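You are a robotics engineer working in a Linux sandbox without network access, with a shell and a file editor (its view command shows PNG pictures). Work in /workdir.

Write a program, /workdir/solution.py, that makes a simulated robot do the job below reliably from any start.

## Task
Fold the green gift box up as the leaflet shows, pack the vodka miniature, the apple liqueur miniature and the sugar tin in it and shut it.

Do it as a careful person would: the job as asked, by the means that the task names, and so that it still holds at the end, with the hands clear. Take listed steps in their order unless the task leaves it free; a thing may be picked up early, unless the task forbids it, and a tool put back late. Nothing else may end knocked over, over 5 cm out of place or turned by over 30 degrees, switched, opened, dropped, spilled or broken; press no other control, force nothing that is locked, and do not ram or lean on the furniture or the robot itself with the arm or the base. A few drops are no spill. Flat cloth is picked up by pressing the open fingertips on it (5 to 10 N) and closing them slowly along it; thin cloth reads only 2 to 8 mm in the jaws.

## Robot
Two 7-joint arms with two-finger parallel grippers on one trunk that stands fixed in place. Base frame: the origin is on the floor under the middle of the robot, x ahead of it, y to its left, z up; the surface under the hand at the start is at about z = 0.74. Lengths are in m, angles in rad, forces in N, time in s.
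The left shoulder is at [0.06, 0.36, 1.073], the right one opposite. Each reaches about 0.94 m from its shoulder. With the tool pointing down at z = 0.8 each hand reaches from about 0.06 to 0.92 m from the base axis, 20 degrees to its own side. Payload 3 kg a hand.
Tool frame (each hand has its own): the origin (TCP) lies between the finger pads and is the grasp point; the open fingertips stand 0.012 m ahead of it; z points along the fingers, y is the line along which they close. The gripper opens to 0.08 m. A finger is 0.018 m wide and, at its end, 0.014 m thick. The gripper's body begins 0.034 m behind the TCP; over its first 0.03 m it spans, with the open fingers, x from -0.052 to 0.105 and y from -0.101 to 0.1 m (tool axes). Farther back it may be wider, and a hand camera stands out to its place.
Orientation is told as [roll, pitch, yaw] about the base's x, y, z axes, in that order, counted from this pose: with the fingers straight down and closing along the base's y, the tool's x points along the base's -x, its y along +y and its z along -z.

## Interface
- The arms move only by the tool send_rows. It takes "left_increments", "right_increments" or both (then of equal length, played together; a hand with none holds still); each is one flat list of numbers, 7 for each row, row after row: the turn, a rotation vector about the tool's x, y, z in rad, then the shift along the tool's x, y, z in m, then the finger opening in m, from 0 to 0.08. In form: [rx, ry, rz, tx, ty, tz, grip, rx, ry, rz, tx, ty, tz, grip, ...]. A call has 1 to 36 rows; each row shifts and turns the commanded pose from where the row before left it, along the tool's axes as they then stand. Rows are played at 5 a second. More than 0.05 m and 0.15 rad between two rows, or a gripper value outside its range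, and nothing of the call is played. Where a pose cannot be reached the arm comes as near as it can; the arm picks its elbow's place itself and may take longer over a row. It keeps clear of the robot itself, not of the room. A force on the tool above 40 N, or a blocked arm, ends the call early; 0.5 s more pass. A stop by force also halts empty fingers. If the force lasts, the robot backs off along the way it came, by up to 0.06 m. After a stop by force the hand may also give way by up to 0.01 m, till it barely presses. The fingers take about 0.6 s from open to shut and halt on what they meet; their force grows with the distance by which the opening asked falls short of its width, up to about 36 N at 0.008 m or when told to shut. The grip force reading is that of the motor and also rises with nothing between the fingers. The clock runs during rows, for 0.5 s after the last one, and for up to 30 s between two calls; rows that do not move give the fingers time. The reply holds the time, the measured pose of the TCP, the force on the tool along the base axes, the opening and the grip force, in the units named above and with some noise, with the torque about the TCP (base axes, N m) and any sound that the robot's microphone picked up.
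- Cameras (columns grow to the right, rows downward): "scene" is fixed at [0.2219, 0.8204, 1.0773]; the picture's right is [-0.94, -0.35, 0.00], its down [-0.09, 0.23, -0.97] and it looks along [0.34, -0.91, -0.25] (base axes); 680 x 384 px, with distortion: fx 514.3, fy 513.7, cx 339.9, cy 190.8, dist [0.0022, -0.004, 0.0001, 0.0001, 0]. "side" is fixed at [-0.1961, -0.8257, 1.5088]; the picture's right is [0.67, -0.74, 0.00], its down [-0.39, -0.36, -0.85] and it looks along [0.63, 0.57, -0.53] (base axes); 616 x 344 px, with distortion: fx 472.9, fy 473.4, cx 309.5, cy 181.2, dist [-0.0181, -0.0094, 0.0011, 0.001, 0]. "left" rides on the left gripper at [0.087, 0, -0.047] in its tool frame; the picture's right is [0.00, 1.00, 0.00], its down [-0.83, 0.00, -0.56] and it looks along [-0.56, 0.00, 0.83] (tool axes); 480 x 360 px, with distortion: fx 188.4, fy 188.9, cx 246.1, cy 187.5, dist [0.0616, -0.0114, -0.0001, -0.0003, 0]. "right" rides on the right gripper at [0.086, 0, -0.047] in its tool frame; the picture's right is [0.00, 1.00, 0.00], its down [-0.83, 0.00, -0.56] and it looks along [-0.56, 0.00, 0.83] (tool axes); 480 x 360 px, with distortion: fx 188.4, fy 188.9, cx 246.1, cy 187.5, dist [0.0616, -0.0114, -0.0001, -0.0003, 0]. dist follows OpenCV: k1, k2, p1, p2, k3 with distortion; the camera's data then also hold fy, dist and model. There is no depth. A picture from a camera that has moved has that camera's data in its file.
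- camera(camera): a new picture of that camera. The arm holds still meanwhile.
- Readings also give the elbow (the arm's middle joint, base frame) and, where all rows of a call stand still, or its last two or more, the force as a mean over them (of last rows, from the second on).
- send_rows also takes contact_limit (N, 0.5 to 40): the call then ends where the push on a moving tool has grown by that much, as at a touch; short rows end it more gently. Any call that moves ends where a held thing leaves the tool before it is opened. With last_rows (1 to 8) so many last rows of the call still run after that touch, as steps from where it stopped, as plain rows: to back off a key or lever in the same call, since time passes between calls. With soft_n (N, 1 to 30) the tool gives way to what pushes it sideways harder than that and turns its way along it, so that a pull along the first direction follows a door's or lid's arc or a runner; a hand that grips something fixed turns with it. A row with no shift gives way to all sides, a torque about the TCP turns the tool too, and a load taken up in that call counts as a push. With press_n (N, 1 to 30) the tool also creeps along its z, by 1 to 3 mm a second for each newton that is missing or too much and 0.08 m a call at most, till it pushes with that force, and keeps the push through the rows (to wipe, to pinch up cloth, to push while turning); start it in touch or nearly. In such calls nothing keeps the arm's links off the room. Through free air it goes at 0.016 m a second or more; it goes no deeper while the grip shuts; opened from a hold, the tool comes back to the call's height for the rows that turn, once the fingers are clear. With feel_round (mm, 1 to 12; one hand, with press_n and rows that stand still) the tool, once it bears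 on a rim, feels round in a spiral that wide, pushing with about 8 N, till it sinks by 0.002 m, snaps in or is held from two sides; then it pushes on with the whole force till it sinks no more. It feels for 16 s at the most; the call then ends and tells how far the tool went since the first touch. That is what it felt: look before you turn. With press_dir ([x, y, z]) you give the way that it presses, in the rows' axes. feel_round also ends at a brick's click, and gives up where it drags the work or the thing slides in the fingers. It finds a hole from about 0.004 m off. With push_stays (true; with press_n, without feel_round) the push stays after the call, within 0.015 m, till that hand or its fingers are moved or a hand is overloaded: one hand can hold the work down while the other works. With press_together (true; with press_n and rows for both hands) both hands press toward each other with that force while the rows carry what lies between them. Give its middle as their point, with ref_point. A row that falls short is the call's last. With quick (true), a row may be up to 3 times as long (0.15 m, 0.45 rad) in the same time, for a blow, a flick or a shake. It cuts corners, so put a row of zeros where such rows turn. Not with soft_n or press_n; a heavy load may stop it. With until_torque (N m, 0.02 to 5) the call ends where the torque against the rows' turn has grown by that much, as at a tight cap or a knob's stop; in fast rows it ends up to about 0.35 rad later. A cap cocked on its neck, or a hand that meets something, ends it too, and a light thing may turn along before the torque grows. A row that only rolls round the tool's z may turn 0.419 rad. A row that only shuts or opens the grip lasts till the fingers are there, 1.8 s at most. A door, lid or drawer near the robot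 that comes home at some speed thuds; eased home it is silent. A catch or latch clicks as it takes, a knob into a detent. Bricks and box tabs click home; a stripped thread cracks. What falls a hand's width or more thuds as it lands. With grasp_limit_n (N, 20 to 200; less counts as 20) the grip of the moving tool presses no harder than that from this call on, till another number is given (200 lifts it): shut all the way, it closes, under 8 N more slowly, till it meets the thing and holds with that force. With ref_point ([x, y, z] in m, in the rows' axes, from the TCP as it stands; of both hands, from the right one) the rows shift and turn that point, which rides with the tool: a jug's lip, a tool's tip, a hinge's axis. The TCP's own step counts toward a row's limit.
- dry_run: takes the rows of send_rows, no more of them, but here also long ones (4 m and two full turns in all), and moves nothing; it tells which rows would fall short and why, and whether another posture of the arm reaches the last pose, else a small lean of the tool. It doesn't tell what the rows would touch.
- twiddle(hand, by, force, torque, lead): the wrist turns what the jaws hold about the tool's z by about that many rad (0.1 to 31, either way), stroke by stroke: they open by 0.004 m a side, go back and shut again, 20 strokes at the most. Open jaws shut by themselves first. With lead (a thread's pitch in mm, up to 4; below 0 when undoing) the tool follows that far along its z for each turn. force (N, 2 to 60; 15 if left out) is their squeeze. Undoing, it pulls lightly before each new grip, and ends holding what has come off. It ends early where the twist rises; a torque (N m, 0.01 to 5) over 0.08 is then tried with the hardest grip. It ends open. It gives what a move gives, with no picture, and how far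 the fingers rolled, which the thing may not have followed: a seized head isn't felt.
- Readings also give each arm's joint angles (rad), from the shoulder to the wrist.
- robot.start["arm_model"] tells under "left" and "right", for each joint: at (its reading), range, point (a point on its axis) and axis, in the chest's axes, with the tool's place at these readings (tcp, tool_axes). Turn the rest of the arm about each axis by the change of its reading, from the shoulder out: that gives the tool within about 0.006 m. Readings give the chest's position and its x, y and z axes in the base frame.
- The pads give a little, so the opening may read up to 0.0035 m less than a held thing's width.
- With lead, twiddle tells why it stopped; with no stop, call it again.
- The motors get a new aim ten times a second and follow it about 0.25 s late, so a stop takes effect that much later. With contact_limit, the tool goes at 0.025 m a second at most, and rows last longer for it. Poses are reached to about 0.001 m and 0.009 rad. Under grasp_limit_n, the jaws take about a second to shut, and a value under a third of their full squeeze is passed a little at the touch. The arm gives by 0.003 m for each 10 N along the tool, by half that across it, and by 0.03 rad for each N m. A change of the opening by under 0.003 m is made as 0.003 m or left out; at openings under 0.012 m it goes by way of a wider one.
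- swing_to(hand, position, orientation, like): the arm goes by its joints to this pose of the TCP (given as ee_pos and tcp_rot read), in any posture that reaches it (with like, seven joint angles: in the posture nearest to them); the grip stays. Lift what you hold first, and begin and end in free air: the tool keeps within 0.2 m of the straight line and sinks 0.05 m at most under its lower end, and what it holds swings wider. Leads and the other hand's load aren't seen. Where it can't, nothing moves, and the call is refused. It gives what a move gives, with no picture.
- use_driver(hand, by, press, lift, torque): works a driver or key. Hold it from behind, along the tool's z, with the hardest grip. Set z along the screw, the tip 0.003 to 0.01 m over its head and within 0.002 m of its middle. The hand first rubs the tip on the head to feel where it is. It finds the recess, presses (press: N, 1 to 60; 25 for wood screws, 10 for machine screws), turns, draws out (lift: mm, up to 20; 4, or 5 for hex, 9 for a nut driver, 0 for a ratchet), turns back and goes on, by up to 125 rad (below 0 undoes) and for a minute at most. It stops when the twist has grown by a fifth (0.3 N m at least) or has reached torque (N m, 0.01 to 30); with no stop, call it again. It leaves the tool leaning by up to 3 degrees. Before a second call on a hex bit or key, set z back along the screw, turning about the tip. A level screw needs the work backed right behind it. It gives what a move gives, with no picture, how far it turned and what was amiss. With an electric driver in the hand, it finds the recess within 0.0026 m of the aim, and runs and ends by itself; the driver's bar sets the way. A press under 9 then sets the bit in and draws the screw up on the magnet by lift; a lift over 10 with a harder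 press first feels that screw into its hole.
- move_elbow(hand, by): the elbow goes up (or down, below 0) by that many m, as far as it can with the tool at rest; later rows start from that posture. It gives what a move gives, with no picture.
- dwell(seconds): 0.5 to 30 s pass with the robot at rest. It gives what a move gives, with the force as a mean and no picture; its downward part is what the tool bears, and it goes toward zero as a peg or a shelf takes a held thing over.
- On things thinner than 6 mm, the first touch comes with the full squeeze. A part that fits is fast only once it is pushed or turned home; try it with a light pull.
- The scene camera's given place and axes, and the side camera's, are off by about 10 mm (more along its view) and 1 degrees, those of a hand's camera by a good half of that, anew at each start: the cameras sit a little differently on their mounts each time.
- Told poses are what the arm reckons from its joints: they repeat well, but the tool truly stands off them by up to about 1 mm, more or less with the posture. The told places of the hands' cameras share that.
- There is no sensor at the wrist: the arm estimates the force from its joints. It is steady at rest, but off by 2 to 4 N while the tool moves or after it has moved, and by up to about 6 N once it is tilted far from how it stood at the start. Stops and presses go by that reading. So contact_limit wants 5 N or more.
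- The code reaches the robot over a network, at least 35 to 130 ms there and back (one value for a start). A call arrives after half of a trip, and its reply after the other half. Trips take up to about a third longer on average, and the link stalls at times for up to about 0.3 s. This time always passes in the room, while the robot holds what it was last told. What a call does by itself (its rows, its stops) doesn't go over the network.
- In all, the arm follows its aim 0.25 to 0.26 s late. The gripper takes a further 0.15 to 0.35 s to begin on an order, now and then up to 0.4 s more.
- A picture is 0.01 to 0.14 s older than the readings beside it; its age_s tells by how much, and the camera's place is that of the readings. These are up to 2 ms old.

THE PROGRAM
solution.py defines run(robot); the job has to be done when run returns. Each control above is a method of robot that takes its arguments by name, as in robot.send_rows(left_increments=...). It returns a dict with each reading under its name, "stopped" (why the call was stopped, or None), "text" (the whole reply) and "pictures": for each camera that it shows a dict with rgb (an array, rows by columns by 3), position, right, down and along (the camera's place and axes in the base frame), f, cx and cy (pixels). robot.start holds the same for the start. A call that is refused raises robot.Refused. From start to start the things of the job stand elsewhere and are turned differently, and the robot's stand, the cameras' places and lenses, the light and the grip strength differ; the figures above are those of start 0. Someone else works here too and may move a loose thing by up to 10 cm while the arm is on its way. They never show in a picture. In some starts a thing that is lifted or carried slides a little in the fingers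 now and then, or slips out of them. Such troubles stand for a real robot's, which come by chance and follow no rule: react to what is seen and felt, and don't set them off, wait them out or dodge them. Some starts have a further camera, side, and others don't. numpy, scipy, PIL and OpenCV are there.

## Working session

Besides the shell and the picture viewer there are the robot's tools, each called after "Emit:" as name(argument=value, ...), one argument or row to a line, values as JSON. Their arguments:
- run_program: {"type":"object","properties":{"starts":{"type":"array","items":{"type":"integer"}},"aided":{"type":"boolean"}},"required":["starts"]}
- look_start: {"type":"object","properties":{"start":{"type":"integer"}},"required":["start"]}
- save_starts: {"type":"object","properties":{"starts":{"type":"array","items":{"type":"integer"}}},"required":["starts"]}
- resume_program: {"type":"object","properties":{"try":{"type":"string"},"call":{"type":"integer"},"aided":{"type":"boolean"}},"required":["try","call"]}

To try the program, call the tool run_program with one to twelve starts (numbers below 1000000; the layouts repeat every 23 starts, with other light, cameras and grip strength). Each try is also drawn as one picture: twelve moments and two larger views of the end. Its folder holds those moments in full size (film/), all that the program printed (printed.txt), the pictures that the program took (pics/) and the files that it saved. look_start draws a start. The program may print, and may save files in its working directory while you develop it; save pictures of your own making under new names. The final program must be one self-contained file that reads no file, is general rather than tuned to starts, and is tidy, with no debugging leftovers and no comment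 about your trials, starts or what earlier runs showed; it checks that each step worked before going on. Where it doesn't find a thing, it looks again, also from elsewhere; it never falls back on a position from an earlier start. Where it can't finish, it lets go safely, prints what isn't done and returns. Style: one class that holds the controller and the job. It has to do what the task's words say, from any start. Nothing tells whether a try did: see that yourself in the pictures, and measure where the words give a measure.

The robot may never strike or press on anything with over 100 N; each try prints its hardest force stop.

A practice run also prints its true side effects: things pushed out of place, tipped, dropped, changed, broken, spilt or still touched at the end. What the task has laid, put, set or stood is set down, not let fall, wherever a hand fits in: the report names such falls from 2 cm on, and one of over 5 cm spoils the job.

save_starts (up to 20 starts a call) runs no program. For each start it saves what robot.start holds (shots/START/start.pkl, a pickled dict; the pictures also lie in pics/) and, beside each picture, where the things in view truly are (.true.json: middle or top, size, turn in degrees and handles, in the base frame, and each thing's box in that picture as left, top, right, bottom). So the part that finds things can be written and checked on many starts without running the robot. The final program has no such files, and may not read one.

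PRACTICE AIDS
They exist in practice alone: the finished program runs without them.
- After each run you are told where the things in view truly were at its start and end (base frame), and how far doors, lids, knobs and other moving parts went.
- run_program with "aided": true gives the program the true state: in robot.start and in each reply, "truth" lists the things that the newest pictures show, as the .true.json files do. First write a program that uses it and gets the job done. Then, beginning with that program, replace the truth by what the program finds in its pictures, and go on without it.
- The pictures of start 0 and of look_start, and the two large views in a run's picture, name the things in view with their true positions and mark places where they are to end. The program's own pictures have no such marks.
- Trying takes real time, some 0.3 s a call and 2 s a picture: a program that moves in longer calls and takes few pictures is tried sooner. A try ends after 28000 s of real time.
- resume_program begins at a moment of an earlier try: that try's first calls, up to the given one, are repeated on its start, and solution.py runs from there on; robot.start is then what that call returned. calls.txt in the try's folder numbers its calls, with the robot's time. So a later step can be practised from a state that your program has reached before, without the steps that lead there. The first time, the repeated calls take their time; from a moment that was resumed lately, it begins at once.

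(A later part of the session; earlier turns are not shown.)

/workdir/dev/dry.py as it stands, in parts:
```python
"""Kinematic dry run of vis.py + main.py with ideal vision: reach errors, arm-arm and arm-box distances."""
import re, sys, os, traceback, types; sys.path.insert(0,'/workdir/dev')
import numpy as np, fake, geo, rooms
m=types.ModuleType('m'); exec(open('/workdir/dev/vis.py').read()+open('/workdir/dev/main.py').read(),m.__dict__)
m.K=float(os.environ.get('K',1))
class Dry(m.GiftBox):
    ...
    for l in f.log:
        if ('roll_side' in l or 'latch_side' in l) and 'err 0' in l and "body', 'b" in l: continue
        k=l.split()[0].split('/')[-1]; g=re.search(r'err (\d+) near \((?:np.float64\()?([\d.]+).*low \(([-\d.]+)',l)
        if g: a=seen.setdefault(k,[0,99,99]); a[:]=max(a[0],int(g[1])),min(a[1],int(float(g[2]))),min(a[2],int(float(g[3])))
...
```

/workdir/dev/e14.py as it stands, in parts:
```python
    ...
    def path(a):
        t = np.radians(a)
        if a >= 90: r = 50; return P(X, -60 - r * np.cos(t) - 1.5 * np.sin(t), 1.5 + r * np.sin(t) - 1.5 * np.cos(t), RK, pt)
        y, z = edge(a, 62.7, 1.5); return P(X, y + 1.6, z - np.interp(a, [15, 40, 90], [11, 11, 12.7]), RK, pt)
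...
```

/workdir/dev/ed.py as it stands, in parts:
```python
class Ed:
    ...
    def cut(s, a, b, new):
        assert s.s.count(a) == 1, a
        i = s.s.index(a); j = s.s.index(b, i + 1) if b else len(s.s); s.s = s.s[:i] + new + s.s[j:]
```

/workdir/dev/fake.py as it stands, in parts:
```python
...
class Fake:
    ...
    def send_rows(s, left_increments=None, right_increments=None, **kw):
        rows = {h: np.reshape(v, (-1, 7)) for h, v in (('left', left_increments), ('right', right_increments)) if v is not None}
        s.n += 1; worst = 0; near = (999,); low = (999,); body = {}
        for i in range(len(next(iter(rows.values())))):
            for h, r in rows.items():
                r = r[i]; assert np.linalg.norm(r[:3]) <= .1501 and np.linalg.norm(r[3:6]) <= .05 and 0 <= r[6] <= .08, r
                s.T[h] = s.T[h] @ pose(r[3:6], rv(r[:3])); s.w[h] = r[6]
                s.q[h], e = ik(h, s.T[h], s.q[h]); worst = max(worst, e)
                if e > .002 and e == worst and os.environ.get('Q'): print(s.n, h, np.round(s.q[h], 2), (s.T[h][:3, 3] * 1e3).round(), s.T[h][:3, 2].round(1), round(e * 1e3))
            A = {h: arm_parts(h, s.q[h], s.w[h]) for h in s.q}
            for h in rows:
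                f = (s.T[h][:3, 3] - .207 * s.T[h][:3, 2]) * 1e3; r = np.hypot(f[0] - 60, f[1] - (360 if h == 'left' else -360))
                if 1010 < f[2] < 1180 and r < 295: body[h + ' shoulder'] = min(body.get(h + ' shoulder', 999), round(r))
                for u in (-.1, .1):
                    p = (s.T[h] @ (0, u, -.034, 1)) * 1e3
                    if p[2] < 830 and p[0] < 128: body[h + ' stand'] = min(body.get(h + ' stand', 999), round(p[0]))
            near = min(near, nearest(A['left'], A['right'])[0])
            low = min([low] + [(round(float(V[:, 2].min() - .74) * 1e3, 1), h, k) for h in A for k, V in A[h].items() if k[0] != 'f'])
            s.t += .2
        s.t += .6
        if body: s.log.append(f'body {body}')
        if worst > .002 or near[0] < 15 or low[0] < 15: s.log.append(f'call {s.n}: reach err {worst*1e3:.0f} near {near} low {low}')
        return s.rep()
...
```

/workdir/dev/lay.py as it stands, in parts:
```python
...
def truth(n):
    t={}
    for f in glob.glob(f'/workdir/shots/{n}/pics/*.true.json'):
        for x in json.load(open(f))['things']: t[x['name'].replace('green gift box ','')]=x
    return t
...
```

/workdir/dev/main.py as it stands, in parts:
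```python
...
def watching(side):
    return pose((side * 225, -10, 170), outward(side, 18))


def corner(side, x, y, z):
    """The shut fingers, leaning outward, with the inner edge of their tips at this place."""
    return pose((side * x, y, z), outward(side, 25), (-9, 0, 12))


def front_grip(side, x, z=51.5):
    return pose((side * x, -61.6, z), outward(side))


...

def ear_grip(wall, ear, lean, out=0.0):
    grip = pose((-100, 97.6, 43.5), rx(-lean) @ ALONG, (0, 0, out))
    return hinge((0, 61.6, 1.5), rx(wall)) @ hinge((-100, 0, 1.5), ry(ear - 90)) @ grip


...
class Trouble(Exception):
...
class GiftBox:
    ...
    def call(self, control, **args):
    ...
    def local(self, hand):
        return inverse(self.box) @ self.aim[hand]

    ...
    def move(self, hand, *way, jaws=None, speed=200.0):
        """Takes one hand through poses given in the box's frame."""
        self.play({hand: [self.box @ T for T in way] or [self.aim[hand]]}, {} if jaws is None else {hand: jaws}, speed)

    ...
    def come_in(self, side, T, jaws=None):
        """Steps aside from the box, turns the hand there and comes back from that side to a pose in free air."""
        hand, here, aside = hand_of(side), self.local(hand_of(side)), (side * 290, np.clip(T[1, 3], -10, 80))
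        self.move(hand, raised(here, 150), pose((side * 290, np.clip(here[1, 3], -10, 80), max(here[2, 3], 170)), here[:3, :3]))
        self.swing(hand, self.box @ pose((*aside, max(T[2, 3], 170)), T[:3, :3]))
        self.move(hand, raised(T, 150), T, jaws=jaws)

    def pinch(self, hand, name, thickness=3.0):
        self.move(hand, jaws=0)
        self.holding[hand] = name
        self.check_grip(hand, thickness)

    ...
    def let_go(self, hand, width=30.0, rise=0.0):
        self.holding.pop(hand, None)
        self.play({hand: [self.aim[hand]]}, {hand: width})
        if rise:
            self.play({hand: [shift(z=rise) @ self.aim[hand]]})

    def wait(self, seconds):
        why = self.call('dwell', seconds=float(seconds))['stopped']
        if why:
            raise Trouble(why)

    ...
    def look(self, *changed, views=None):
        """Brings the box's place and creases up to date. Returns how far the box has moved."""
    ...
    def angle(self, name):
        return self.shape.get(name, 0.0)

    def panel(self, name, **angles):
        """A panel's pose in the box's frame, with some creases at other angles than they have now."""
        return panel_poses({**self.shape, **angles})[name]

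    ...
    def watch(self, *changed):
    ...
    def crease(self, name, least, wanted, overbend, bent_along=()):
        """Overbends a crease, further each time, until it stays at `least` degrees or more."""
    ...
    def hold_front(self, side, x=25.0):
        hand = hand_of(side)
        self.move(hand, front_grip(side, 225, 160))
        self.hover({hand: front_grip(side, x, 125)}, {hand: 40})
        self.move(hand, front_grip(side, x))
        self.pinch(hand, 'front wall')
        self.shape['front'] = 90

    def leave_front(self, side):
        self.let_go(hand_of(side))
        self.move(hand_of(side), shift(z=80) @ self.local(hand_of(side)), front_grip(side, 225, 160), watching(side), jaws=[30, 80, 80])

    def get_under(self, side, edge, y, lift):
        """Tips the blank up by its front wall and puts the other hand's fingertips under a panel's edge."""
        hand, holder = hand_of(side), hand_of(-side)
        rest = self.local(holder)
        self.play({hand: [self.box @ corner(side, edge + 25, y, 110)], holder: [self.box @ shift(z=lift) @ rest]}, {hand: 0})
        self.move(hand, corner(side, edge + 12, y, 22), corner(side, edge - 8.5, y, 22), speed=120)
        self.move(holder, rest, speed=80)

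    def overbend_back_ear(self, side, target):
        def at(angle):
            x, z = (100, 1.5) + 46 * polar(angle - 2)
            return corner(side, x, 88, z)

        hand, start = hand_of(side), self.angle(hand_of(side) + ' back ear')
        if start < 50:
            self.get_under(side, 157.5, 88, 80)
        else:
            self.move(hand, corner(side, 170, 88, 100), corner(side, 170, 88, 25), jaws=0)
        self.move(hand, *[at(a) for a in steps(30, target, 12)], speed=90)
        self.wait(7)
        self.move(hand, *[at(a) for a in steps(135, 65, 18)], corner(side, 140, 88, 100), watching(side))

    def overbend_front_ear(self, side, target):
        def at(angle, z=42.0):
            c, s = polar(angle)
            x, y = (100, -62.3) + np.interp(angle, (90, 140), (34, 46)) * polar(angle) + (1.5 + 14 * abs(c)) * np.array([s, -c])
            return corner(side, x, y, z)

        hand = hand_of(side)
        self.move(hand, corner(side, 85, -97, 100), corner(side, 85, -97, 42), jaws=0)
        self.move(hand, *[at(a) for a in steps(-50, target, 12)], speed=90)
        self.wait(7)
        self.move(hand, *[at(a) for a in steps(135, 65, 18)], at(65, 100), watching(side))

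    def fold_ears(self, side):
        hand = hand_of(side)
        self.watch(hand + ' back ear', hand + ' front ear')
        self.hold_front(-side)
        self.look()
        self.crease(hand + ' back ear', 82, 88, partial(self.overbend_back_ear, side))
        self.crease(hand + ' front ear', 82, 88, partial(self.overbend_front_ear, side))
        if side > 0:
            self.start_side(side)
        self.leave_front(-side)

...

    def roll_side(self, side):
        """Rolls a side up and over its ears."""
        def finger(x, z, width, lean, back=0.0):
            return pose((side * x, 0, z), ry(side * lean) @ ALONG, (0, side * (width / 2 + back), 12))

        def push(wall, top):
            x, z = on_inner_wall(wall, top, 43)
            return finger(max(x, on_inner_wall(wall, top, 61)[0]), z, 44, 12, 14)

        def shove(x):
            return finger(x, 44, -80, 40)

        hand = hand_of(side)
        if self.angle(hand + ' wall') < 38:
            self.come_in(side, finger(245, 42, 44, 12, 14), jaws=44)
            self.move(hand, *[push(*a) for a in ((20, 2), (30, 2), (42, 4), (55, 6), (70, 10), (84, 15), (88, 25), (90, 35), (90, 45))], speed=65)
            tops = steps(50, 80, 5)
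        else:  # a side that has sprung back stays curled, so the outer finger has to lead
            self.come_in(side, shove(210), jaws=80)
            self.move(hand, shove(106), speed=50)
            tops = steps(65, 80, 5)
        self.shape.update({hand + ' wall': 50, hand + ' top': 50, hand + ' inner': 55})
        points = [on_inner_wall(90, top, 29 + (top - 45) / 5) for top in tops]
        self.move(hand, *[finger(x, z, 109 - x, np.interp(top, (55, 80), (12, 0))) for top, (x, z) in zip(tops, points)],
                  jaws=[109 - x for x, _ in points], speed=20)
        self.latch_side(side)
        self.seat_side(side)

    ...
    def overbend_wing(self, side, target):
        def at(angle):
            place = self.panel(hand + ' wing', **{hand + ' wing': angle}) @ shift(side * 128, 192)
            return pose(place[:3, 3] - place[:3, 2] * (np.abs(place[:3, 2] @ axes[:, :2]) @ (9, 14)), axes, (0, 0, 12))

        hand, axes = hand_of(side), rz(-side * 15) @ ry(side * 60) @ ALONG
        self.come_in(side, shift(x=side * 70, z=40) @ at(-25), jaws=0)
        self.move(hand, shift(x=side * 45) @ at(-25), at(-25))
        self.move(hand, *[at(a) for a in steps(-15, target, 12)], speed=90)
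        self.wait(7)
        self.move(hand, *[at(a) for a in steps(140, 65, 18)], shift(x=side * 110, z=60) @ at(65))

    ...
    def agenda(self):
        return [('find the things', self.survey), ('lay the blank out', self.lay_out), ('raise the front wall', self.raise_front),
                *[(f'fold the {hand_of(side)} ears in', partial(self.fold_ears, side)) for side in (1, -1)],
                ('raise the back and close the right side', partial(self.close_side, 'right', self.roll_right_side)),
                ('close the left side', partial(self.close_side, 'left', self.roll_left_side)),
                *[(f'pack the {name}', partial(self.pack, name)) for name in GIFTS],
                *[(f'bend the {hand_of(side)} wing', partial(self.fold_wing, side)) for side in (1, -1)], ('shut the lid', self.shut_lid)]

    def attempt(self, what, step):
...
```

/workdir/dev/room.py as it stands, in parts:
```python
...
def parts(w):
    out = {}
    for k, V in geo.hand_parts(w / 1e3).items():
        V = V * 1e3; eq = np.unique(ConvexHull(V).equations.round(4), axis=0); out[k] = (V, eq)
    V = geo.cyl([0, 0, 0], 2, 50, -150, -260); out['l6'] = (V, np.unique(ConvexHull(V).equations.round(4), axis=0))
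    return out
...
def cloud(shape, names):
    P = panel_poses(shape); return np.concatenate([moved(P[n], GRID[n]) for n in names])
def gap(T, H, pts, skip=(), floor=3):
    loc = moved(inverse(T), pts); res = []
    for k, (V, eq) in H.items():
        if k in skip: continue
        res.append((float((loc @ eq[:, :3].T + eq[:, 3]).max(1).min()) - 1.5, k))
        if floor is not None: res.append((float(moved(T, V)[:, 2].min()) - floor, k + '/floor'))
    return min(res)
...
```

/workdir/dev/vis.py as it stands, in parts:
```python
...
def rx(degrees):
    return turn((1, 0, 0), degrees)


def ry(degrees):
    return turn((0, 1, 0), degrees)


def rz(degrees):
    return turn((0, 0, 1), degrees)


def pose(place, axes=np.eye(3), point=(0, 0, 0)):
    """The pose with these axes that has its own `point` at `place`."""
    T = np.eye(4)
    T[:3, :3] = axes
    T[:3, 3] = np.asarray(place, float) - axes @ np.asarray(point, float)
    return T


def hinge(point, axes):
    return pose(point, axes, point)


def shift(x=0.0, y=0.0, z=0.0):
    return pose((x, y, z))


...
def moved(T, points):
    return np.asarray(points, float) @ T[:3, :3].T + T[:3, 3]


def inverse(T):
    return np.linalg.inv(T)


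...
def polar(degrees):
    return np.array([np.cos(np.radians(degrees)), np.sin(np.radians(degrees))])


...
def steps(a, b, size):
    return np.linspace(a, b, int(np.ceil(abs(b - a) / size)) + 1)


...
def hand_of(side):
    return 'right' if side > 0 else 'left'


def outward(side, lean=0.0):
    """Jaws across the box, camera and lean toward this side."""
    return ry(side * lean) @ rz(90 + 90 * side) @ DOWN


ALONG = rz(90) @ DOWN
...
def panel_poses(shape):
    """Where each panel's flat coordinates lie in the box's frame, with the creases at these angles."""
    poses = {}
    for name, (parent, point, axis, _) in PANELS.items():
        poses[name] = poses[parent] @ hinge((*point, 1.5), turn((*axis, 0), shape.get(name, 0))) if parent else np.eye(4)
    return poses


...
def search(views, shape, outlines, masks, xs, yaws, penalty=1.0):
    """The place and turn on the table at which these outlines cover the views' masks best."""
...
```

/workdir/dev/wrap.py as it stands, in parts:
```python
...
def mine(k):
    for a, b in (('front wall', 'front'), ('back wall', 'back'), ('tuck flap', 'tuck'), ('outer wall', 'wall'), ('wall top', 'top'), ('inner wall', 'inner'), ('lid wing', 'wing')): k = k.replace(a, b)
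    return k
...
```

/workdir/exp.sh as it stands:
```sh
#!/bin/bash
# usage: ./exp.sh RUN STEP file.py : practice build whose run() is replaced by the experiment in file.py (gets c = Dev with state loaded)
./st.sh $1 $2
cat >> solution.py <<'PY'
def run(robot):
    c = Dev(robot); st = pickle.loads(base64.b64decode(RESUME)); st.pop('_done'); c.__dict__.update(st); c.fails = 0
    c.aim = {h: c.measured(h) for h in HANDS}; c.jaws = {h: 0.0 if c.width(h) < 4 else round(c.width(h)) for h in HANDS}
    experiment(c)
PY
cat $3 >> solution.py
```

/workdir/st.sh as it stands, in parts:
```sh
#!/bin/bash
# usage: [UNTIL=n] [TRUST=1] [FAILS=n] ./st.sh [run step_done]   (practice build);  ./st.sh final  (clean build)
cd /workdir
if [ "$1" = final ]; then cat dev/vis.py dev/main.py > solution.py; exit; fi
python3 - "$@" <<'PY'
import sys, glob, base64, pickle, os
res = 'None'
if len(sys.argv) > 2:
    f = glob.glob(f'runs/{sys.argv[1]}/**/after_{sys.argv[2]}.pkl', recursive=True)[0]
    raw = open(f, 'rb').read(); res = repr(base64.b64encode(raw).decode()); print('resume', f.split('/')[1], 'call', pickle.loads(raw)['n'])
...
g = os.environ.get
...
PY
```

```bash
cd /workdir && cat > dev/w0.py <<'E'

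def tell(c, tag, cams=('left',)):
    for cam in cams: c.call('camera', camera=cam)
    t = {SHORT[mine(k)]: v['now'] for k, v in c.truth.items() if 'now' in v and v['at'] > c.n - len(cams) and mine(k) in SHORT}
    w = c.truth['left lid wing']; b = c.truth['green gift box']
    log(f'#{c.n} T {tag}', {k: t[k] for k in ('F', 'B', 'lid', 'tuck', 'lw', 'rbe', 'lbe') if k in t}, 'tilt', b['tilt'], 'base', moved(inverse(c.box), np.array(b['centre']) * 1e3).round(), 'wing', moved(inverse(c.box), np.array(w['handles'][0]) * 1e3).round())
E
cat dev/w0.py > dev/w1.py; cat >> dev/w1.py <<'E'
def experiment(c):
    c.hold_front(1, 25); c.look()
    rest = c.local('right')
    for lift, tilt in ((60, 0), (90, 0), (60, 10), (40, 15), (40, 25), (40, 0), (0, 0)):
        c.move('right', shift(z=lift) @ hinge((0, -61.6, 0), rx(tilt)) @ rest, speed=80); c.wait(1); tell(c, (lift, tilt))
    c.let_go('right'); c.wait(1); tell(c, 'free')
E
./exp.sh 074_start107 2 dev/w1.py
```

```text
resume 074_start107 call 51<stdin>:5: DeprecationWarning: Pickle, copy, and deepcopy support will be removed from itertools in Python 3.14.
```

Emit:
resume_program(
  try="074_start107",
  call=51,
  aided=true,
)

```text
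start 107: the program ran to its end; ended at 153 s after 32 calls; force stops 0; side effects: none; picture: runs/088_start107/film.png
truly, at the start (base frame, m): green gift box middle [0.491, 0.072, 0.741], turned -87.0 degrees; vodka miniature middle [0.456, -0.221, 0.75], turned -141.0 degrees; green gift box inside top [0.495, 0.072, 0.743], turned -87.0 degrees; apple liqueur miniature middle [0.648, -0.145, 0.75], turned 180.0 degrees; sugar tin middle [0.75, 0.375, 0.749], turned 60.0 degrees; green gift box left inner wall middle [0.478, 0.275, 0.741], turned to 0.0 degrees (shut 90.0, open 0.0); green gift box left wall top middle [0.481, 0.241, 0.741], turned to 0.0 degrees (shut 90.0, open 0.0); green gift box left back ear middle [0.575, 0.204, 0.741], turned to 0.0 degrees (shut 90.0, open 0.0); green gift box left outer wall middle [0.483, 0.206, 0.741], turned to 0.0 degrees (shut 90.0, open 0.0); green gift box right inner wall middle [0.503, -0.132, 0.741], turned to 0.0 degrees (shut 90.0, open 0.0); green gift box left lid wing middle [0.669, 0.198, 0.741], turned to 0.0 degrees (shut 90.0, open 0.0); green gift box right wall top middle [0.501, -0.098, 0.741], turned to 0.0 degrees (shut 90.0, open 0.0); green gift box left front ear middle [0.392, 0.193, 0.741], turned to -0.0 degrees (shut 90.0, open 0.0); green gift box right back ear middle [0.59, -0.05, 0.741], turned to 0.0 degrees (shut 90.0, open 0.0); green gift box right outer wall middle [0.499, -0.063, 0.741], turned to 0.0 degrees (shut 90.0, open 0.0); green gift box back wall middle [0.584, 0.077, 0.741], turned to -0.0 degrees (shut 90.0, open 0.0)
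truly, at the end (base frame, m): green gift box middle [0.478, 0.107, 0.742], turned -91.0 degrees; vodka miniature middle [0.456, -0.221, 0.75], turned -141.0 degrees; green gift box inside top [0.482, 0.107, 0.743], turned -91.0 degrees; apple liqueur miniature middle [0.648, -0.145, 0.75], turned 180.0 degrees; sugar tin middle [0.75, 0.375, 0.749], turned 60.0 degrees; green gift box front wall middle [0.416, 0.109, 0.773], turned to 88.6 degrees (shut 90.0, open 0.0); green gift box right front ear middle [0.407, -0.018, 0.772], turned to -14.2 degrees (shut 90.0, open 0.0); green gift box right outer wall middle [0.476, -0.028, 0.742], turned to 0.0 degrees (shut 90.0, open 0.0); green gift box left front ear middle [0.412, 0.235, 0.772], turned to -14.2 degrees (shut 90.0, open 0.0); green gift box back wall middle [0.572, 0.106, 0.741], turned to -0.0 degrees (shut 90.0, open 0.0); green gift box right wall top middle [0.475, -0.062, 0.742], turned to 0.0 degrees (shut 90.0, open 0.0); green gift box left inner wall middle [0.483, 0.312, 0.742], turned to -0.0 degrees (shut 90.0, open 0.0); green gift box left wall top middle [0.482, 0.277, 0.742], turned to 0.0 degrees (shut 90.0, open 0.0); green gift box left outer wall middle [0.481, 0.242, 0.742], turned to 0.0 degrees (shut 90.0, open 0.0); green gift box right back ear middle [0.568, -0.022, 0.742], turned to 0.2 degrees (shut 90.0, open 0.0); green gift box right inner wall middle [0.474, -0.097, 0.742], turned to -0.0 degrees (shut 90.0, open 0.0)
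truly, parts that move: green gift box left inner wall turns from 90 (shut) to 0 (open) degrees: 0 at the start, 0 to 0 on the way, -0 at the end; green gift box left wall top turns from 90 (shut) to 0 (open) degrees: 0 at the start, 0 to 0 on the way, 0 at the end; green gift box left back ear turns from 90 (shut) to 0 (open) degrees: 0 at the start, 0 to 0 on the way, 0 at the end; green gift box left outer wall turns from 90 (shut) to 0 (open) degrees: 0 at the start, 0 to 0 on the way, 0 at the end; green gift box right inner wall turns from 90 (shut) to 0 (open) degrees: 0 at the start, 0 to 0 on the way, -0 at the end; green gift box left lid wing turns from 90 (shut) to 0 (open) degrees: 0 at the start, 0 to 0.1 on the way, 0.1 at the end; green gift box right wall top turns from 90 (shut) to 0 (open) degrees: 0 at the start, 0 to 0 on the way, 0 at the end; green gift box left front ear turns from 90 (shut) to 0 (open) degrees: -0 at the start, -30.9 to -0 on the way, -14.2 at the end
```

```bash
cd /workdir && grep " T " runs/088_start107/log.txt; tail -3 runs/088_start107/log.txt | cut -c1-150
```

```text
#62 T (60, 0) {'F': 80.5, 'B': 0.0, 'rbe': 0.2, 'lbe': 0.0} tilt 10 base [ 1. -2. 51.] wing [-116.  199.    1.]
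#65 T (90, 0) {'F': 75.6, 'B': 0.1, 'lbe': 0.0} tilt 15 base [ 1. -3. 76.] wing [-116.  199.    1.]
#68 T (60, 10) {'F': 70.7, 'B': 0.1, 'lbe': 0.0} tilt 10 base [ 0. -2. 51.] wing [-116.  199.    1.]
#71 T (40, 15) {'F': 68.8, 'B': 0.1, 'lbe': 0.0} tilt 7 base [ 1. -1. 35.] wing [-116.  199.    1.]
#74 T (40, 25) {'F': 59.2, 'B': 0.1, 'lbe': 0.0} tilt 6 base [ 0. -2. 34.] wing [-116.  199.    1.]
#77 T (40, 0) {'F': 82.8, 'B': 0.8, 'rbe': 0.2} tilt 7 base [ 0. -1. 34.] wing [-116.  199.    1.]
#80 T (0, 0) {'F': 89.9, 'B': 0.0, 'rbe': 0.2} tilt 0 base [ 1. -1.  2.] wing [-116.  199.    1.]
#83 T free {'F': 88.6, 'B': -0.0, 'rbe': 0.2} tilt 0 base [ 1. -1.  2.] wing [-116.  199.    1.]
#81 let_go l [-225.  -11.  170.] w=79.7 F=[2 1 1] r [ 25. -62.  51.] w=29.9 F=[-1  0  2] 
#82 wait l [-225.  -11.  170.] w=79.7 F=[2 1 1] r [ 25. -62.  51.] w=29.9 F=[-1  0  2] 
#83 T free {'F': 88.6, 'B': -0.0, 'rbe': 0.2} tilt 0 base [ 1. -1.  2.] wing [-116.  199.    1.]
```

```bash
cd /workdir; cat dev/ed.py; python3 - <<'E'
p='dev/main.py'; s=open(p).read()
def rep(a,b):
    global s
    assert s.count(a)==1,(s.count(a),a); s=s.replace(a,b)
rep('''def ear_grip(wall,''','''def scoop(x, z, lean, y=190.0, roll=0.0):
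    """The open jaws, leaning to the left, with the tip of the lower pad at this place."""
    return pose((-x, y, z), rx(roll) @ ry(-lean) @ ALONG, (0, 40, 12))


def wing_grip(wall, lid=0.0, out=0.0):
    return panel_poses({'back': wall, 'lid': lid, 'left wing': 8})['left wing'] @ pose((-122 - out, 195, 1.5), ry(-90) @ ALONG)


def ear_grip(wall,''')
rep('''    def get_under(self,''','''    def take_wing(self):
        """Lifts the blank by its front wall until a finger gets under the lid's left wing, scoops that up and pinches it."""
        rest = self.local('right')
        self.come_in(-1, scoop(175, 120, 60), jaws=80)
        self.move('left', scoop(162, 60, 25), scoop(158, 11, 25))
        self.move('right', shift(z=100) @ rest)
        self.move('left', scoop(137, 11, 25), scoop(133, 20, 31), speed=80)
        self.move('right', rest, speed=120)
        self.move('left', scoop(128, 34, 41), scoop(122, 53, 55, 188, 12), hinge((0, -61.6, 1.5), rx(18)) @ wing_grip(12, 6), speed=90)
        self.pinch('left', 'left wing')

    def fold_back(self):
        """Folds the back wall upright by the lid. Let go, it springs back half-way, which leaves room to fold its ears."""
        self.watch('back')
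        self.hold_front(1)
        self.look()
        self.take_wing()
        self.move('left', *[shift(z=3) @ wing_grip(a) for a in steps(57, 92, 7)], speed=90)
        self.wait(4)
        self.move('left', *[shift(z=3) @ wing_grip(a) for a in steps(85, 52, 7)], speed=120)
        self.let_go('left', 40)
        self.move('left', wing_grip(52, out=60))
        self.shape['back'] = 50
        self.leave_front(1)
        self.watch('back')
        if self.angle('back') < 35:
            raise Trouble('the back wall did not come up')

    def get_under(self,''')
a=s.index('    def overbend_back_ear'); b=s.index('    def overbend_front_ear')
s=s[:a]+'''    def overbend_back_ear(self, side, target):
        """Pushes the ear round under the wing. The fingertips end near its foot, where they do not push the wall over."""
        def at(angle, radius=45.0):
            lean, roll, height = (np.interp(angle, (0, 55, 95, 140), values) for values in ((26, 28, 22, 14), (22, 0, 0, 5), (35, 30, 20, 18)))
            axes = rz(-side * 45) @ rx(roll) @ outward(side, lean)
            place = self.panel(ear, **{ear: angle}) @ shift(side * (100 + radius), 61.6 + height)
            return pose(place[:3, 3] - place[:3, 2] * (np.abs(place[:3, 2] @ axes[:, :2]) @ (9, 14)), axes, (0, 0, 12))

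        hand, ear = hand_of(side), hand_of(side) + ' back ear'
        self.move(hand, shift(x=side * 20, z=90) @ at(-4, 88), at(-4, 88), at(-6), jaws=0)
        self.move(hand, *[at(a) for a in steps(5, target, 12)], speed=90)
        self.wait(7)
        self.move(hand, *[at(a) for a in steps(135, 65, 18)], shift(side * 60, -20, 70) @ at(65), watching(side))

'''+s[b:]
rep("self.hold_front(-side)\n        self.look()\n        self.crease(hand + ' back ear', 82, 88, partial(self.overbend_back_ear, side))","self.hold_front(-side, 70)\n        self.look()\n        self.crease(hand + ' back ear', 82, 88, partial(self.overbend_back_ear, side), ['back'])")
rep("('raise the front wall', self.raise_front),\n","('raise the front wall', self.raise_front), ('fold the back wall up', self.fold_back),\n")
open(p,'w').write(s)
E
sed -i 's/or low\[0\] < 15:/or low[0] < float(os.environ.get("LOW", 15)):/' dev/fake.py; ls dev/rooms | head -30 | tr '\n' ' '
cat > dev/dry2.py <<'E'
"""dry run of the folding steps only, with hand-card clearance"""
import sys; sys.path.insert(0,'/workdir/dev')
from dry import *
for n in sys.argv[2:]:
    f=fake.Fake(int(n)); d=Dry(f); d.n=int(n)
    for what,step in d.agenda()[:int(sys.argv[1])+1]:
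        if 'back wall' in what: f.log.clear()
        d.attempt(what,step)
    seen={}
    for l in f.log:
        if ('roll_side' in l or 'latch_side' in l) and 'err 0' in l and "body', 'b" in l: continue
        if os.environ.get('V'): print(l)
        k=l.split()[0].split('/')[-1]; g=re.search(r'err (\d+) near \((?:np.float64\()?([\d.]+).*low \(([-\d.]+)',l)
        if g: a=seen.setdefault(k,[0,99,99]); a[:]=max(a[0],int(g[1])),min(a[1],int(float(g[2]))),min(a[2],int(float(g[3])))
        else: seen[(k+' ' if 'body' in l else '')+l.split(' ',1)[1][:50].replace('body ','')]=''
    print(n,np.round([d.shape[k] for k in m.PLACE]),*[f'{k}{v}' for k,v in seen.items()])
E
cd dev; time LOW=30 V=1 OMP_NUM_THREADS=1 python3 dry2.py 6 15 11
```

```text
class Ed:
    def __init__(s, f): s.f = '/workdir/dev/' + f; s.s = open(s.f).read()
    def __enter__(s): return s
    def __exit__(s, t, *a):
        if t is None: open(s.f, 'w').write(s.s)
    def rep(s, a, b, n=1):
        assert s.s.count(a) == n, (s.s.count(a), a); s.s = s.s.replace(a, b)
    def cut(s, a, b, new):
        assert s.s.count(a) == 1, a
        i = s.s.index(a); j = s.s.index(b, i + 1) if b else len(s.s); s.s = s.s[:i] + new + s.s[j:]
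0.pkl 1.pkl 10.pkl 11.pkl 12.pkl 13.pkl 14.pkl 15.pkl 16.pkl 17.pkl 18.pkl 19.pkl 2.pkl 20.pkl 21.pkl 22.pkl 3.pkl 4.pkl 5.pkl 6.pkl 7.pkl 8.pkl 9.pkl fold_back/take_wing call 48: reach err 0 near (121.7, 'l5b', 'body') low (27.3, 'left', 'body')
fold_back/take_wing call 49: reach err 0 near (83.2, 'l5b', 'body') low (27.3, 'left', 'body')
fold_back/take_wing call 50: reach err 0 near (65.8, 'l5b', 'body') low (27.3, 'left', 'body')
fold_back/take_wing call 51: reach err 0 near (90.6, 'l5b', 'body') low (28.5, 'left', 'body')
fold_back/take_wing call 52: reach err 0 near (127.7, 'cam', 'body') low (23.2, 'left', 'body')
fold_back/take_wing/pinch call 53: reach err 0 near (148.4, 'body', 'body') low (27.7, 'left', 'body')
fold_back call 54: reach err 0 near (101.2, 'f-', 'body') low (24.0, 'left', 'cam')
fold_back call 56: reach err 0 near (101.2, 'f-', 'body') low (22.8, 'left', 'cam')
fold_back/let_go call 57: reach err 0 near (122.8, 'f-', 'body') low (22.8, 'left', 'cam')
fold_back call 58: reach err 0 near (128.0, 'f-', 'body') low (23.1, 'left', 'cam')
fold_back/leave_front/let_go call 59: reach err 0 near (172.2, 'f-', 'body') low (25.0, 'left', 'cam')
fold_back/leave_front call 60: reach err 0 near (172.8, 'f-', 'body') low (25.0, 'left', 'cam')
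fold_back/watch/come_in call 61: reach err 0 near (371.5, 'f-', 'bbox') low (29.5, 'left', 'cam')
watch/come_in/swing dev62 l [-20 -23   2]
fold_ears/crease/overbend_back_ear call 77: reach err 0 near (90.7, 'bbox', 'l7') low (13.5, 'right', 'body')
fold_ears/crease/overbend_back_ear call 78: reach err 0 near (17.2, 'bbox', 'body') low (16.9, 'right', 'body')
fold_ears/start_side/get_under call 86: reach err 0 near (237.2, 'bbox', 'bbox') low (24.9, 'right', 'cam')
fold_ears/start_side/get_under call 87: reach err 0 near (228.8, 'bbox', 'bbox') low (24.9, 'right', 'cam')
fold_ears/start_side call 88: reach err 0 near (158.9, 'bbox', 'bbox') low (27.9, 'right', 'cam')
fold_ears/crease/overbend_back_ear call 103: reach err 0 near (84.4, 'body', 'bbox') low (13.2, 'left', 'body')
fold_ears/crease/overbend_back_ear call 104: reach err 0 near (11.0, 'body', 'bbox') low (16.5, 'left', 'body')
fold_ears/crease/overbend_back_ear call 106: reach err 0 near (12.4, 'body', 'bbox') low (47.7, 'left', 'cam')
close_side/roll_right_side/raise_back call 128: reach err 0 near (39.6, 'body', 'body') low (26.5, 'left', 'cam')
raise_back/leave_front/let_go call 129: reach err 0 near (48.1, 'body', 'bbox') low (26.5, 'left', 'cam')
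roll_right_side/raise_back/leave_front call 130: reach err 0 near (48.1, 'body', 'bbox') low (26.5, 'left', 'cam')
close_side/roll_right_side call 147: reach err 0 near (78.4, 'body', 'body') low (26.5, 'left', 'cam')
close_side/roll_right_side/let_go call 148: reach err 0 near (78.4, 'body', 'body') low (26.5, 'left', 'cam')
15 [470. 110. -90.] take_wing[0, 65, 23] pinch[0, 99, 27] fold_back[0, 99, 22] let_go[0, 48, 22] leave_front[0, 48, 25] come_in[0, 99, 29] dev62 l [-20 -23   2] overbend_back_ear[0, 11, 13] get_under[0, 99, 24] start_side[0, 99, 27] raise_back[0, 39, 26] roll_right_side[0, 78, 26]
fold_back/take_wing call 47: reach err 0 near (129.8, 'l5b', 'body') low (27.3, 'left', 'body')
fold_back/take_wing call 48: reach err 0 near (87.8, 'l5b', 'body') low (27.3, 'left', 'body')
fold_back/take_wing call 49: reach err 0 near (73.0, 'l5b', 'body') low (27.3, 'left', 'body')
fold_back/take_wing call 50: reach err 0 near (101.7, 'l5b', 'body') low (28.5, 'left', 'body')
fold_back/take_wing call 51: reach err 0 near (127.7, 'cam', 'body') low (23.2, 'left', 'body')
fold_back/take_wing/pinch call 52: reach err 0 near (148.4, 'body', 'body') low (27.7, 'left', 'body')
fold_back call 53: reach err 0 near (101.2, 'f-', 'body') low (24.0, 'left', 'cam')
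fold_back call 55: reach err 0 near (101.2, 'f-', 'body') low (22.8, 'left', 'cam')
fold_back/let_go call 56: reach err 0 near (122.8, 'f-', 'body') low (22.8, 'left', 'cam')
fold_back call 57: reach err 0 near (128.0, 'f-', 'body') low (23.1, 'left', 'cam')
fold_back/leave_front/let_go call 58: reach err 0 near (172.2, 'f-', 'body') low (25.0, 'left', 'cam')
fold_back/leave_front call 59: reach err 0 near (172.8, 'f-', 'body') low (25.0, 'left', 'cam')
fold_back/watch/come_in call 60: reach err 0 near (371.5, 'f-', 'bbox') low (29.5, 'left', 'cam')
watch/come_in/swing dev61 l [-22 -26  -7]
fold_ears/hold_front body {'left shoulder': 293}
fold_ears/hold_front/hover body {'left shoulder': 294}
fold_ears/hold_front body {'left shoulder': 293}
fold_ears/crease/overbend_back_ear call 76: reach err 0 near (88.9, 'bbox', 'l7') low (13.5, 'right', 'body')
fold_ears/crease/overbend_back_ear call 77: reach err 0 near (13.8, 'bbox', 'body') low (16.9, 'right', 'body')
fold_ears/crease/overbend_back_ear call 79: reach err 0 near (14.4, 'bbox', 'body') low (47.7, 'right', 'cam')
fold_ears/start_side/get_under call 85: reach err 0 near (235.8, 'bbox', 'bbox') low (24.9, 'right', 'cam')
fold_ears/start_side/get_under call 86: reach err 0 near (227.9, 'bbox', 'bbox') low (24.9, 'right', 'cam')
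fold_ears/start_side call 87: reach err 0 near (157.4, 'bbox', 'bbox') low (27.9, 'right', 'cam')
fold_ears/crease/overbend_back_ear call 102: reach err 0 near (84.4, 'body', 'bbox') low (13.2, 'left', 'body')
fold_ears/crease/overbend_back_ear call 103: reach err 0 near (11.0, 'body', 'bbox') low (16.5, 'left', 'body')
fold_ears/crease/overbend_back_ear call 105: reach err 0 near (12.4, 'body', 'bbox') low (47.7, 'left', 'cam')
fold_ears/crease/overbend_front_ear body {'left shoulder': 294}
11 [390. 202. -93.] take_wing[0, 73, 23] pinch[0, 99, 27] fold_back[0, 99, 22] let_go[0, 99, 22] leave_front[0, 99, 25] come_in[0, 99, 29] dev61 l [-22 -26  -7] hold_front {'left shoulder': 293} hover {'left shoulder': 294} overbend_back_ear[0, 11, 13] get_under[0, 99, 24] start_side[0, 99, 27] overbend_front_ear {'left shoulder': 294}
real	0m9.872s
user	0m9.342s
sys	0m0.135s
```

```bash
cd /workdir/dev && python3 - <<'E'
from ed import Ed
with Ed('main.py') as e:
    e.rep('''def ear_grip(wall,''','''def behind_back_ear(side, wall, angle, radius=45.0):
    """The shut fingertips on the ear's outside, the hand clear of the wing. They end near its foot, so as not to push the wall over."""
    ear = hand_of(side) + ' back ear'
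    lean, roll, height = (np.interp(angle, (0, 55, 95, 140), values) for values in ((28, 28, 24, 18), (18, 0, 0, 5), (35, 30, 20, 18)))
    axes = rz(-side * 45) @ rx(roll) @ outward(side, lean)
    place = panel_poses({'back': wall, ear: angle})[ear] @ shift(side * (100 + radius), 61.6 + height)
    return pose(place[:3, 3] - place[:3, 2] * (np.abs(place[:3, 2] @ axes[:, :2]) @ (9, 14)), axes, (0, 0, 12))


def ear_grip(wall,''')
    e.cut('''        """Pushes the ear round under the wing.''','''        self.move(hand, shift(x=side * 20, z=90)''','''        hand, at = hand_of(side), partial(behind_back_ear, side, self.angle('back'))
''')
    e.rep("self.hold_front(-side, 70)","self.hold_front(-side, 76)")
E
cat > s3.py <<'E'
from room import *
exec(open('/workdir/dev/vis.py').read()+open('/workdir/dev/main.py').read())
H=parts(0)
def show(T,shape,names,H=H,skip=()):
    g=min((gap(T,H,cloud(shape,[n]),skip,None),n) for n in names); f=min(moved(T,V)[:,2].min() for V,_ in H.values())
    return f"{g[0][0]:.0f}:{g[0][1][:2]}-{''.join(w[0] for w in g[1].split())}/{f:.0f}"
for side in (1,-1):
  h=hand_of(side)
  for B in (25,40,50,58):
    out=[];o2=[]
    for a,rad in ((-4,88),(-5,66),(-6,45),(15,45),(35,45),(55,45),(75,45),(95,45),(115,45),(135,45),(148,45),(158,45)):
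        shape={'front':90,'back':B,h+' back ear':max(a,0),h+' front ear':-14}; T=behind_back_ear(side,B,a,rad)
        out.append(show(T,shape,['back','lid','tuck',h+' wing','front',h+' front ear'])); o2.append(show(T,shape,[h+' back ear']).split('-b')[0])
    print(h,B,*out); print('    ear',*o2)
for B in (30,50,58):
    out=[]
    for a in (-50,0,45,90,120,135,147):
        c,s=polar(a); x,y=(100,-62.3)+np.interp(a,(90,140),(34,46))*polar(a)+(1.5+14*abs(c))*np.array([s,-c])
        out.append(show(corner(1,x,y,42),{'front':90,'back':B,'right back ear':86},['back','lid','right wing','right back ear']))
    print('front ear',B,*out, 'holder',show(front_grip(1,76),{'front':90,'back':B,'right back ear':86},['back','lid','right wing','right back ear']))
E
OMP_NUM_THREADS=1 python3 s3.py
```

```text
right 25 34:bo-rfe/-1 24:l7-rfe/-0 17:l7-rfe/1 21:bo-rfe/12 22:bo-rfe/22 26:bo-f/34 24:bo-f/43 22:bo-f/48 21:bo-f/48 20:bo-f/41 20:bo-f/32 15:f--b/24
    ear 9:f+-rbe/-1 -6:f+-rbe/-0 -7:f--rbe/1 -8:f--rbe/12 -7:f+-rbe/22 -6:f+-rbe/34 -2:f+-rbe/43 1:f+-rbe/48 0:f+-rbe/48 0:f+-rbe/41 1:f+-rbe/32 0:f+-rbe/24
right 40 33:bo-rfe/8 24:bo-rfe/8 19:l7-rfe/9 18:bo-rfe/18 20:bo-rfe/27 22:bo-f/37 17:bo-f/43 15:bo-f/46 12:bo-f/46 13:bo-f/39 13:bo-f/32 13:f--b/27
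    ear 9:f+-rbe/8 -8:f+-rbe/8 -8:f+-rbe/9 -9:f--rbe/18 -8:f+-rbe/27 -6:f+-rbe/37 -2:f+-rbe/43 1:f+-rbe/46 1:f+-rbe/46 0:f+-rbe/39 0:f+-rbe/32 0:f--rbe/27
right 50 28:bb-rw/12 20:bb-rw/12 18:bo-rfe/13 16:bo-rfe/21 16:bo-rfe/29 17:bo-f/37 12:bo-f/42 13:bo-f/43 10:bo-f/42 8:bo-f/36 9:bo-f/31 7:bo-rw/27
    ear 9:f+-rbe/12 -6:f+-rbe/12 -9:f+-rbe/13 -11:f--rbe/21 -8:f+-rbe/29 -6:f+-rbe/37 -1:f+-rbe/42 1:f+-rbe/43 1:f+-rbe/42 0:f+-rbe/36 1:f--rbe/31 0:f--rbe/27
right 58 22:bb-rw/15 11:bb-rw/15 11:bb-rw/16 14:bo-rfe/23 15:bo-rfe/30 13:bo-f/37 9:bo-f/39 10:bo-f/39 7:bo-f/39 3:bo-f/34 3:bo-rw/30 -0:bo-rw/27
    ear 8:f+-rbe/15 -8:f+-rbe/15 -10:f--rbe/16 -8:f--rbe/23 -8:f+-rbe/30 -5:f+-rbe/37 -1:f+-rbe/39 1:f+-rbe/39 1:f+-rbe/39 1:f+-rbe/34 1:f+-rbe/30 1:f--rbe/27
left 25 28:bo-lfe/-1 20:bo-lfe/-0 14:bo-lfe/1 19:bo-lfe/12 24:f+-b/22 26:bo-f/34 24:bo-f/43 22:bo-f/48 21:bo-f/48 20:bo-f/41 18:bo-f/32 15:f+-b/24
    ear 9:f--lbe/-1 -6:f--lbe/-0 -7:f+-lbe/1 -8:f+-lbe/12 -7:f--lbe/22 -6:f--lbe/34 -2:f--lbe/43 1:f--lbe/48 0:f--lbe/48 0:f--lbe/41 1:f--lbe/32 0:f--lbe/24
left 40 29:bo-lfe/8 21:bo-lfe/8 14:bo-lfe/9 17:bo-lfe/18 20:bo-lfe/27 20:bo-f/37 17:bo-f/43 15:bo-f/46 12:bo-f/46 13:bo-f/39 13:bo-f/32 13:f+-b/27
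    ear 9:f--lbe/8 -8:f--lbe/8 -8:f--lbe/9 -9:f+-lbe/18 -8:f--lbe/27 -6:f--lbe/37 -2:f--lbe/43 1:f--lbe/46 1:f--lbe/46 0:f--lbe/39 0:f--lbe/32 0:f+-lbe/27
left 50 28:bb-lw/12 20:bb-lw/12 15:bo-lfe/13 15:bo-lfe/21 16:bo-lfe/29 17:bo-f/37 12:bo-f/42 13:bo-f/43 10:bo-f/42 8:bo-f/36 8:bo-f/31 7:bo-lw/27
    ear 9:f--lbe/12 -6:f--lbe/12 -9:f--lbe/13 -11:f+-lbe/21 -8:f--lbe/29 -6:f--lbe/37 -1:f--lbe/42 1:f--lbe/43 1:f--lbe/42 0:f--lbe/36 1:f+-lbe/31 0:f+-lbe/27
left 58 22:bb-lw/15 11:bb-lw/15 11:bb-lw/16 13:bo-lfe/23 13:bo-lfe/30 13:bo-f/37 9:bo-f/39 10:bo-f/39 7:bo-f/39 3:bo-f/34 3:bo-lw/30 -0:bo-lw/27
    ear 8:f--lbe/15 -8:f--lbe/15 -10:f+-lbe/16 -8:f+-lbe/23 -8:f--lbe/30 -5:f--lbe/37 -1:f--lbe/39 1:f--lbe/39 1:f--lbe/39 1:f+-lbe/34 1:f+-lbe/30 1:f+-lbe/27
front ear 30 37:bo-rbe/34 37:bo-rbe/34 32:bo-rbe/34 15:bo-rbe/34 8:bo-rbe/34 4:bo-rbe/34 1:bo-rbe/34 holder 20:bo-rbe/40
front ear 50 33:bo-rbe/34 34:bo-rbe/34 32:bo-rbe/34 15:bo-rbe/34 9:bo-rbe/34 5:bo-rbe/34 1:bo-rbe/34 holder 11:bo-rbe/40
front ear 58 29:bo-rbe/34 34:bo-rbe/34 32:bo-rbe/34 18:bo-rbe/34 11:bo-rbe/34 7:bo-rbe/34 4:bo-rbe/34 holder 14:bo-rbe/40
```

```bash
cd /workdir/dev && python3 - <<'E'
from ed import Ed
with Ed('main.py') as e:
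    e.cut("    lean, roll, height = (np.interp","    place = panel_poses({'back': wall, ear",'''    yaw, lean, height = (np.interp(angle, (-25, 15, 60, 95, 140), values) for values in ((0, 0, 45, 45, 50), (25, 28, 26, 20, 15), (44, 36, 28, 20, 18)))
    axes = rz(-side * yaw) @ outward(side, lean)
''')
    e.rep("shift(x=side * 20, z=90) @ at(-4, 88), at(-4, 88), at(-6), jaws=0)","shift(x=side * 60, z=90) @ at(-25), shift(x=side * 35) @ at(-25), at(-25), jaws=0)")
    e.rep("steps(5, target, 12)","steps(-15, target, 12)")
    e.rep("def behind_back_ear(side, wall, angle, radius=45.0)","def behind_back_ear(side, wall, angle)")
    e.rep("side * (100 + radius), 61.6 + height","side * 145, 61.6 + height")
    a="        self.crease(hand + ' back ear', 82, 88, partial(self.overbend_back_ear, side), ['back'])\n"; b="        self.crease(hand + ' front ear', 82, 88, partial(self.overbend_front_ear, side))\n"
    e.rep(a+b,b+a)
with Ed('s3.py') as e:
    e.rep("for a,rad in ((-4,88),(-5,66),(-6,45),(15,45),(35,45),(55,45),(75,45),(95,45),(115,45),(135,45),(148,45),(158,45))","for a in (-25,-5,15,35,55,75,95,115,135,148,158)")
    e.rep("B,a,rad)","B,a)"); e.rep("h+' front ear':-14","h+' front ear':86"); e.rep("(25,40,50,58)","(35,50,58)"); e.cut("for B in (30,50,58)",None,"")
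E
OMP_NUM_THREADS=1 python3 s3.py; LOW=24 OMP_NUM_THREADS=1 python3 dry2.py 5 15 11
```

```text
right 35 -6:bo-rw/0 1:bo-rw/7 4:bo-rw/16 19:bo-rfe/26 8:bo-rfe/36 18:bo-rfe/44 19:bo-f/48 20:bo-f/48 22:bo-f/42 14:ca-rfe/34 9:ca-rfe/28
    ear -11:f+-rbe/0 -8:f+-rbe/7 -10:f+-rbe/16 -8:f+-rbe/26 -5:f+-rbe/36 -1:f+-rbe/44 1:f+-rbe/48 1:f+-rbe/48 1:f+-rbe/42 1:f+-rbe/34 -0:f--rbe/28
right 50 -4:bo-rw/12 4:bo-rw/17 9:bo-rw/22 22:bo-rfe/30 8:bo-rfe/37 13:bo-f/42 15:bo-f/44 16:bo-f/43 15:bo-f/38 5:bo-rw/32 2:bo-rw/29
    ear -5:f+-rbe/12 -10:f+-rbe/17 -9:f+-rbe/22 -7:f+-rbe/30 -4:f+-rbe/37 -1:f+-rbe/42 1:f+-rbe/44 1:f+-rbe/43 1:f+-rbe/38 0:f+-rbe/32 2:f--rbe/29
right 58 -10:bb-rw/18 -1:bb-rw/22 10:bb-rw/25 20:bb-rw/31 8:bo-rfe/36 9:bo-f/39 12:bo-f/40 13:bo-f/40 11:bo-f/35 1:bo-rw/31 -5:bo-rw/29
    ear -2:f+-rbe/18 -9:f+-rbe/22 -9:f+-rbe/25 -7:f+-rbe/31 -5:f+-rbe/36 -1:f+-rbe/39 1:f+-rbe/40 1:f+-rbe/40 1:f+-rbe/35 0:f+-rbe/31 2:f+-rbe/29
left 35 -6:bo-lw/0 1:bo-lw/7 4:bo-lw/16 19:bo-lfe/26 8:bo-lfe/36 18:bo-lfe/44 19:bo-f/48 20:bo-f/48 22:bo-f/42 14:ca-lfe/34 9:ca-lfe/28
    ear -11:f--lbe/0 -8:f--lbe/7 -10:f--lbe/16 -8:f--lbe/26 -5:f--lbe/36 -1:f--lbe/44 1:f--lbe/48 1:f--lbe/48 1:f--lbe/42 1:f--lbe/34 -0:f+-lbe/28
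left 50 -4:bo-lw/12 4:bo-lw/17 9:bo-lw/22 22:bo-lfe/30 8:bo-lfe/37 13:bo-f/42 15:bo-f/44 16:bo-f/43 15:bo-f/38 5:bo-lw/32 2:bo-lw/29
    ear -5:f--lbe/12 -10:f--lbe/17 -9:f--lbe/22 -7:f--lbe/30 -4:f--lbe/37 -1:f--lbe/42 1:f--lbe/44 1:f--lbe/43 1:f--lbe/38 0:f+-lbe/32 2:f+-lbe/29
left 58 -10:bb-lw/18 -1:bb-lw/22 10:bb-lw/25 20:bb-lw/31 8:bo-lfe/36 9:bo-f/39 12:bo-f/40 13:bo-f/40 11:bo-f/35 1:bo-lw/31 -5:bo-lw/29
    ear -2:f--lbe/18 -9:f--lbe/22 -9:f--lbe/25 -7:f--lbe/31 -5:f--lbe/36 -1:f--lbe/39 1:f--lbe/40 1:f--lbe/40 1:f--lbe/35 0:f+-lbe/31 2:f+-lbe/29
15 [470. 110. -90.] take_wing[0, 99, 23] fold_back[0, 99, 22] let_go[0, 99, 22] dev62 l [-20 -23   2] overbend_back_ear[0, 23, 22]
11 [390. 202. -93.] take_wing[0, 99, 23] fold_back[0, 99, 22] let_go[0, 99, 22] dev61 l [-22 -26  -7] hold_front {'left shoulder': 293} hover {'left shoulder': 294} overbend_back_ear[0, 23, 22] overbend_front_ear {'left shoulder': 294}
```

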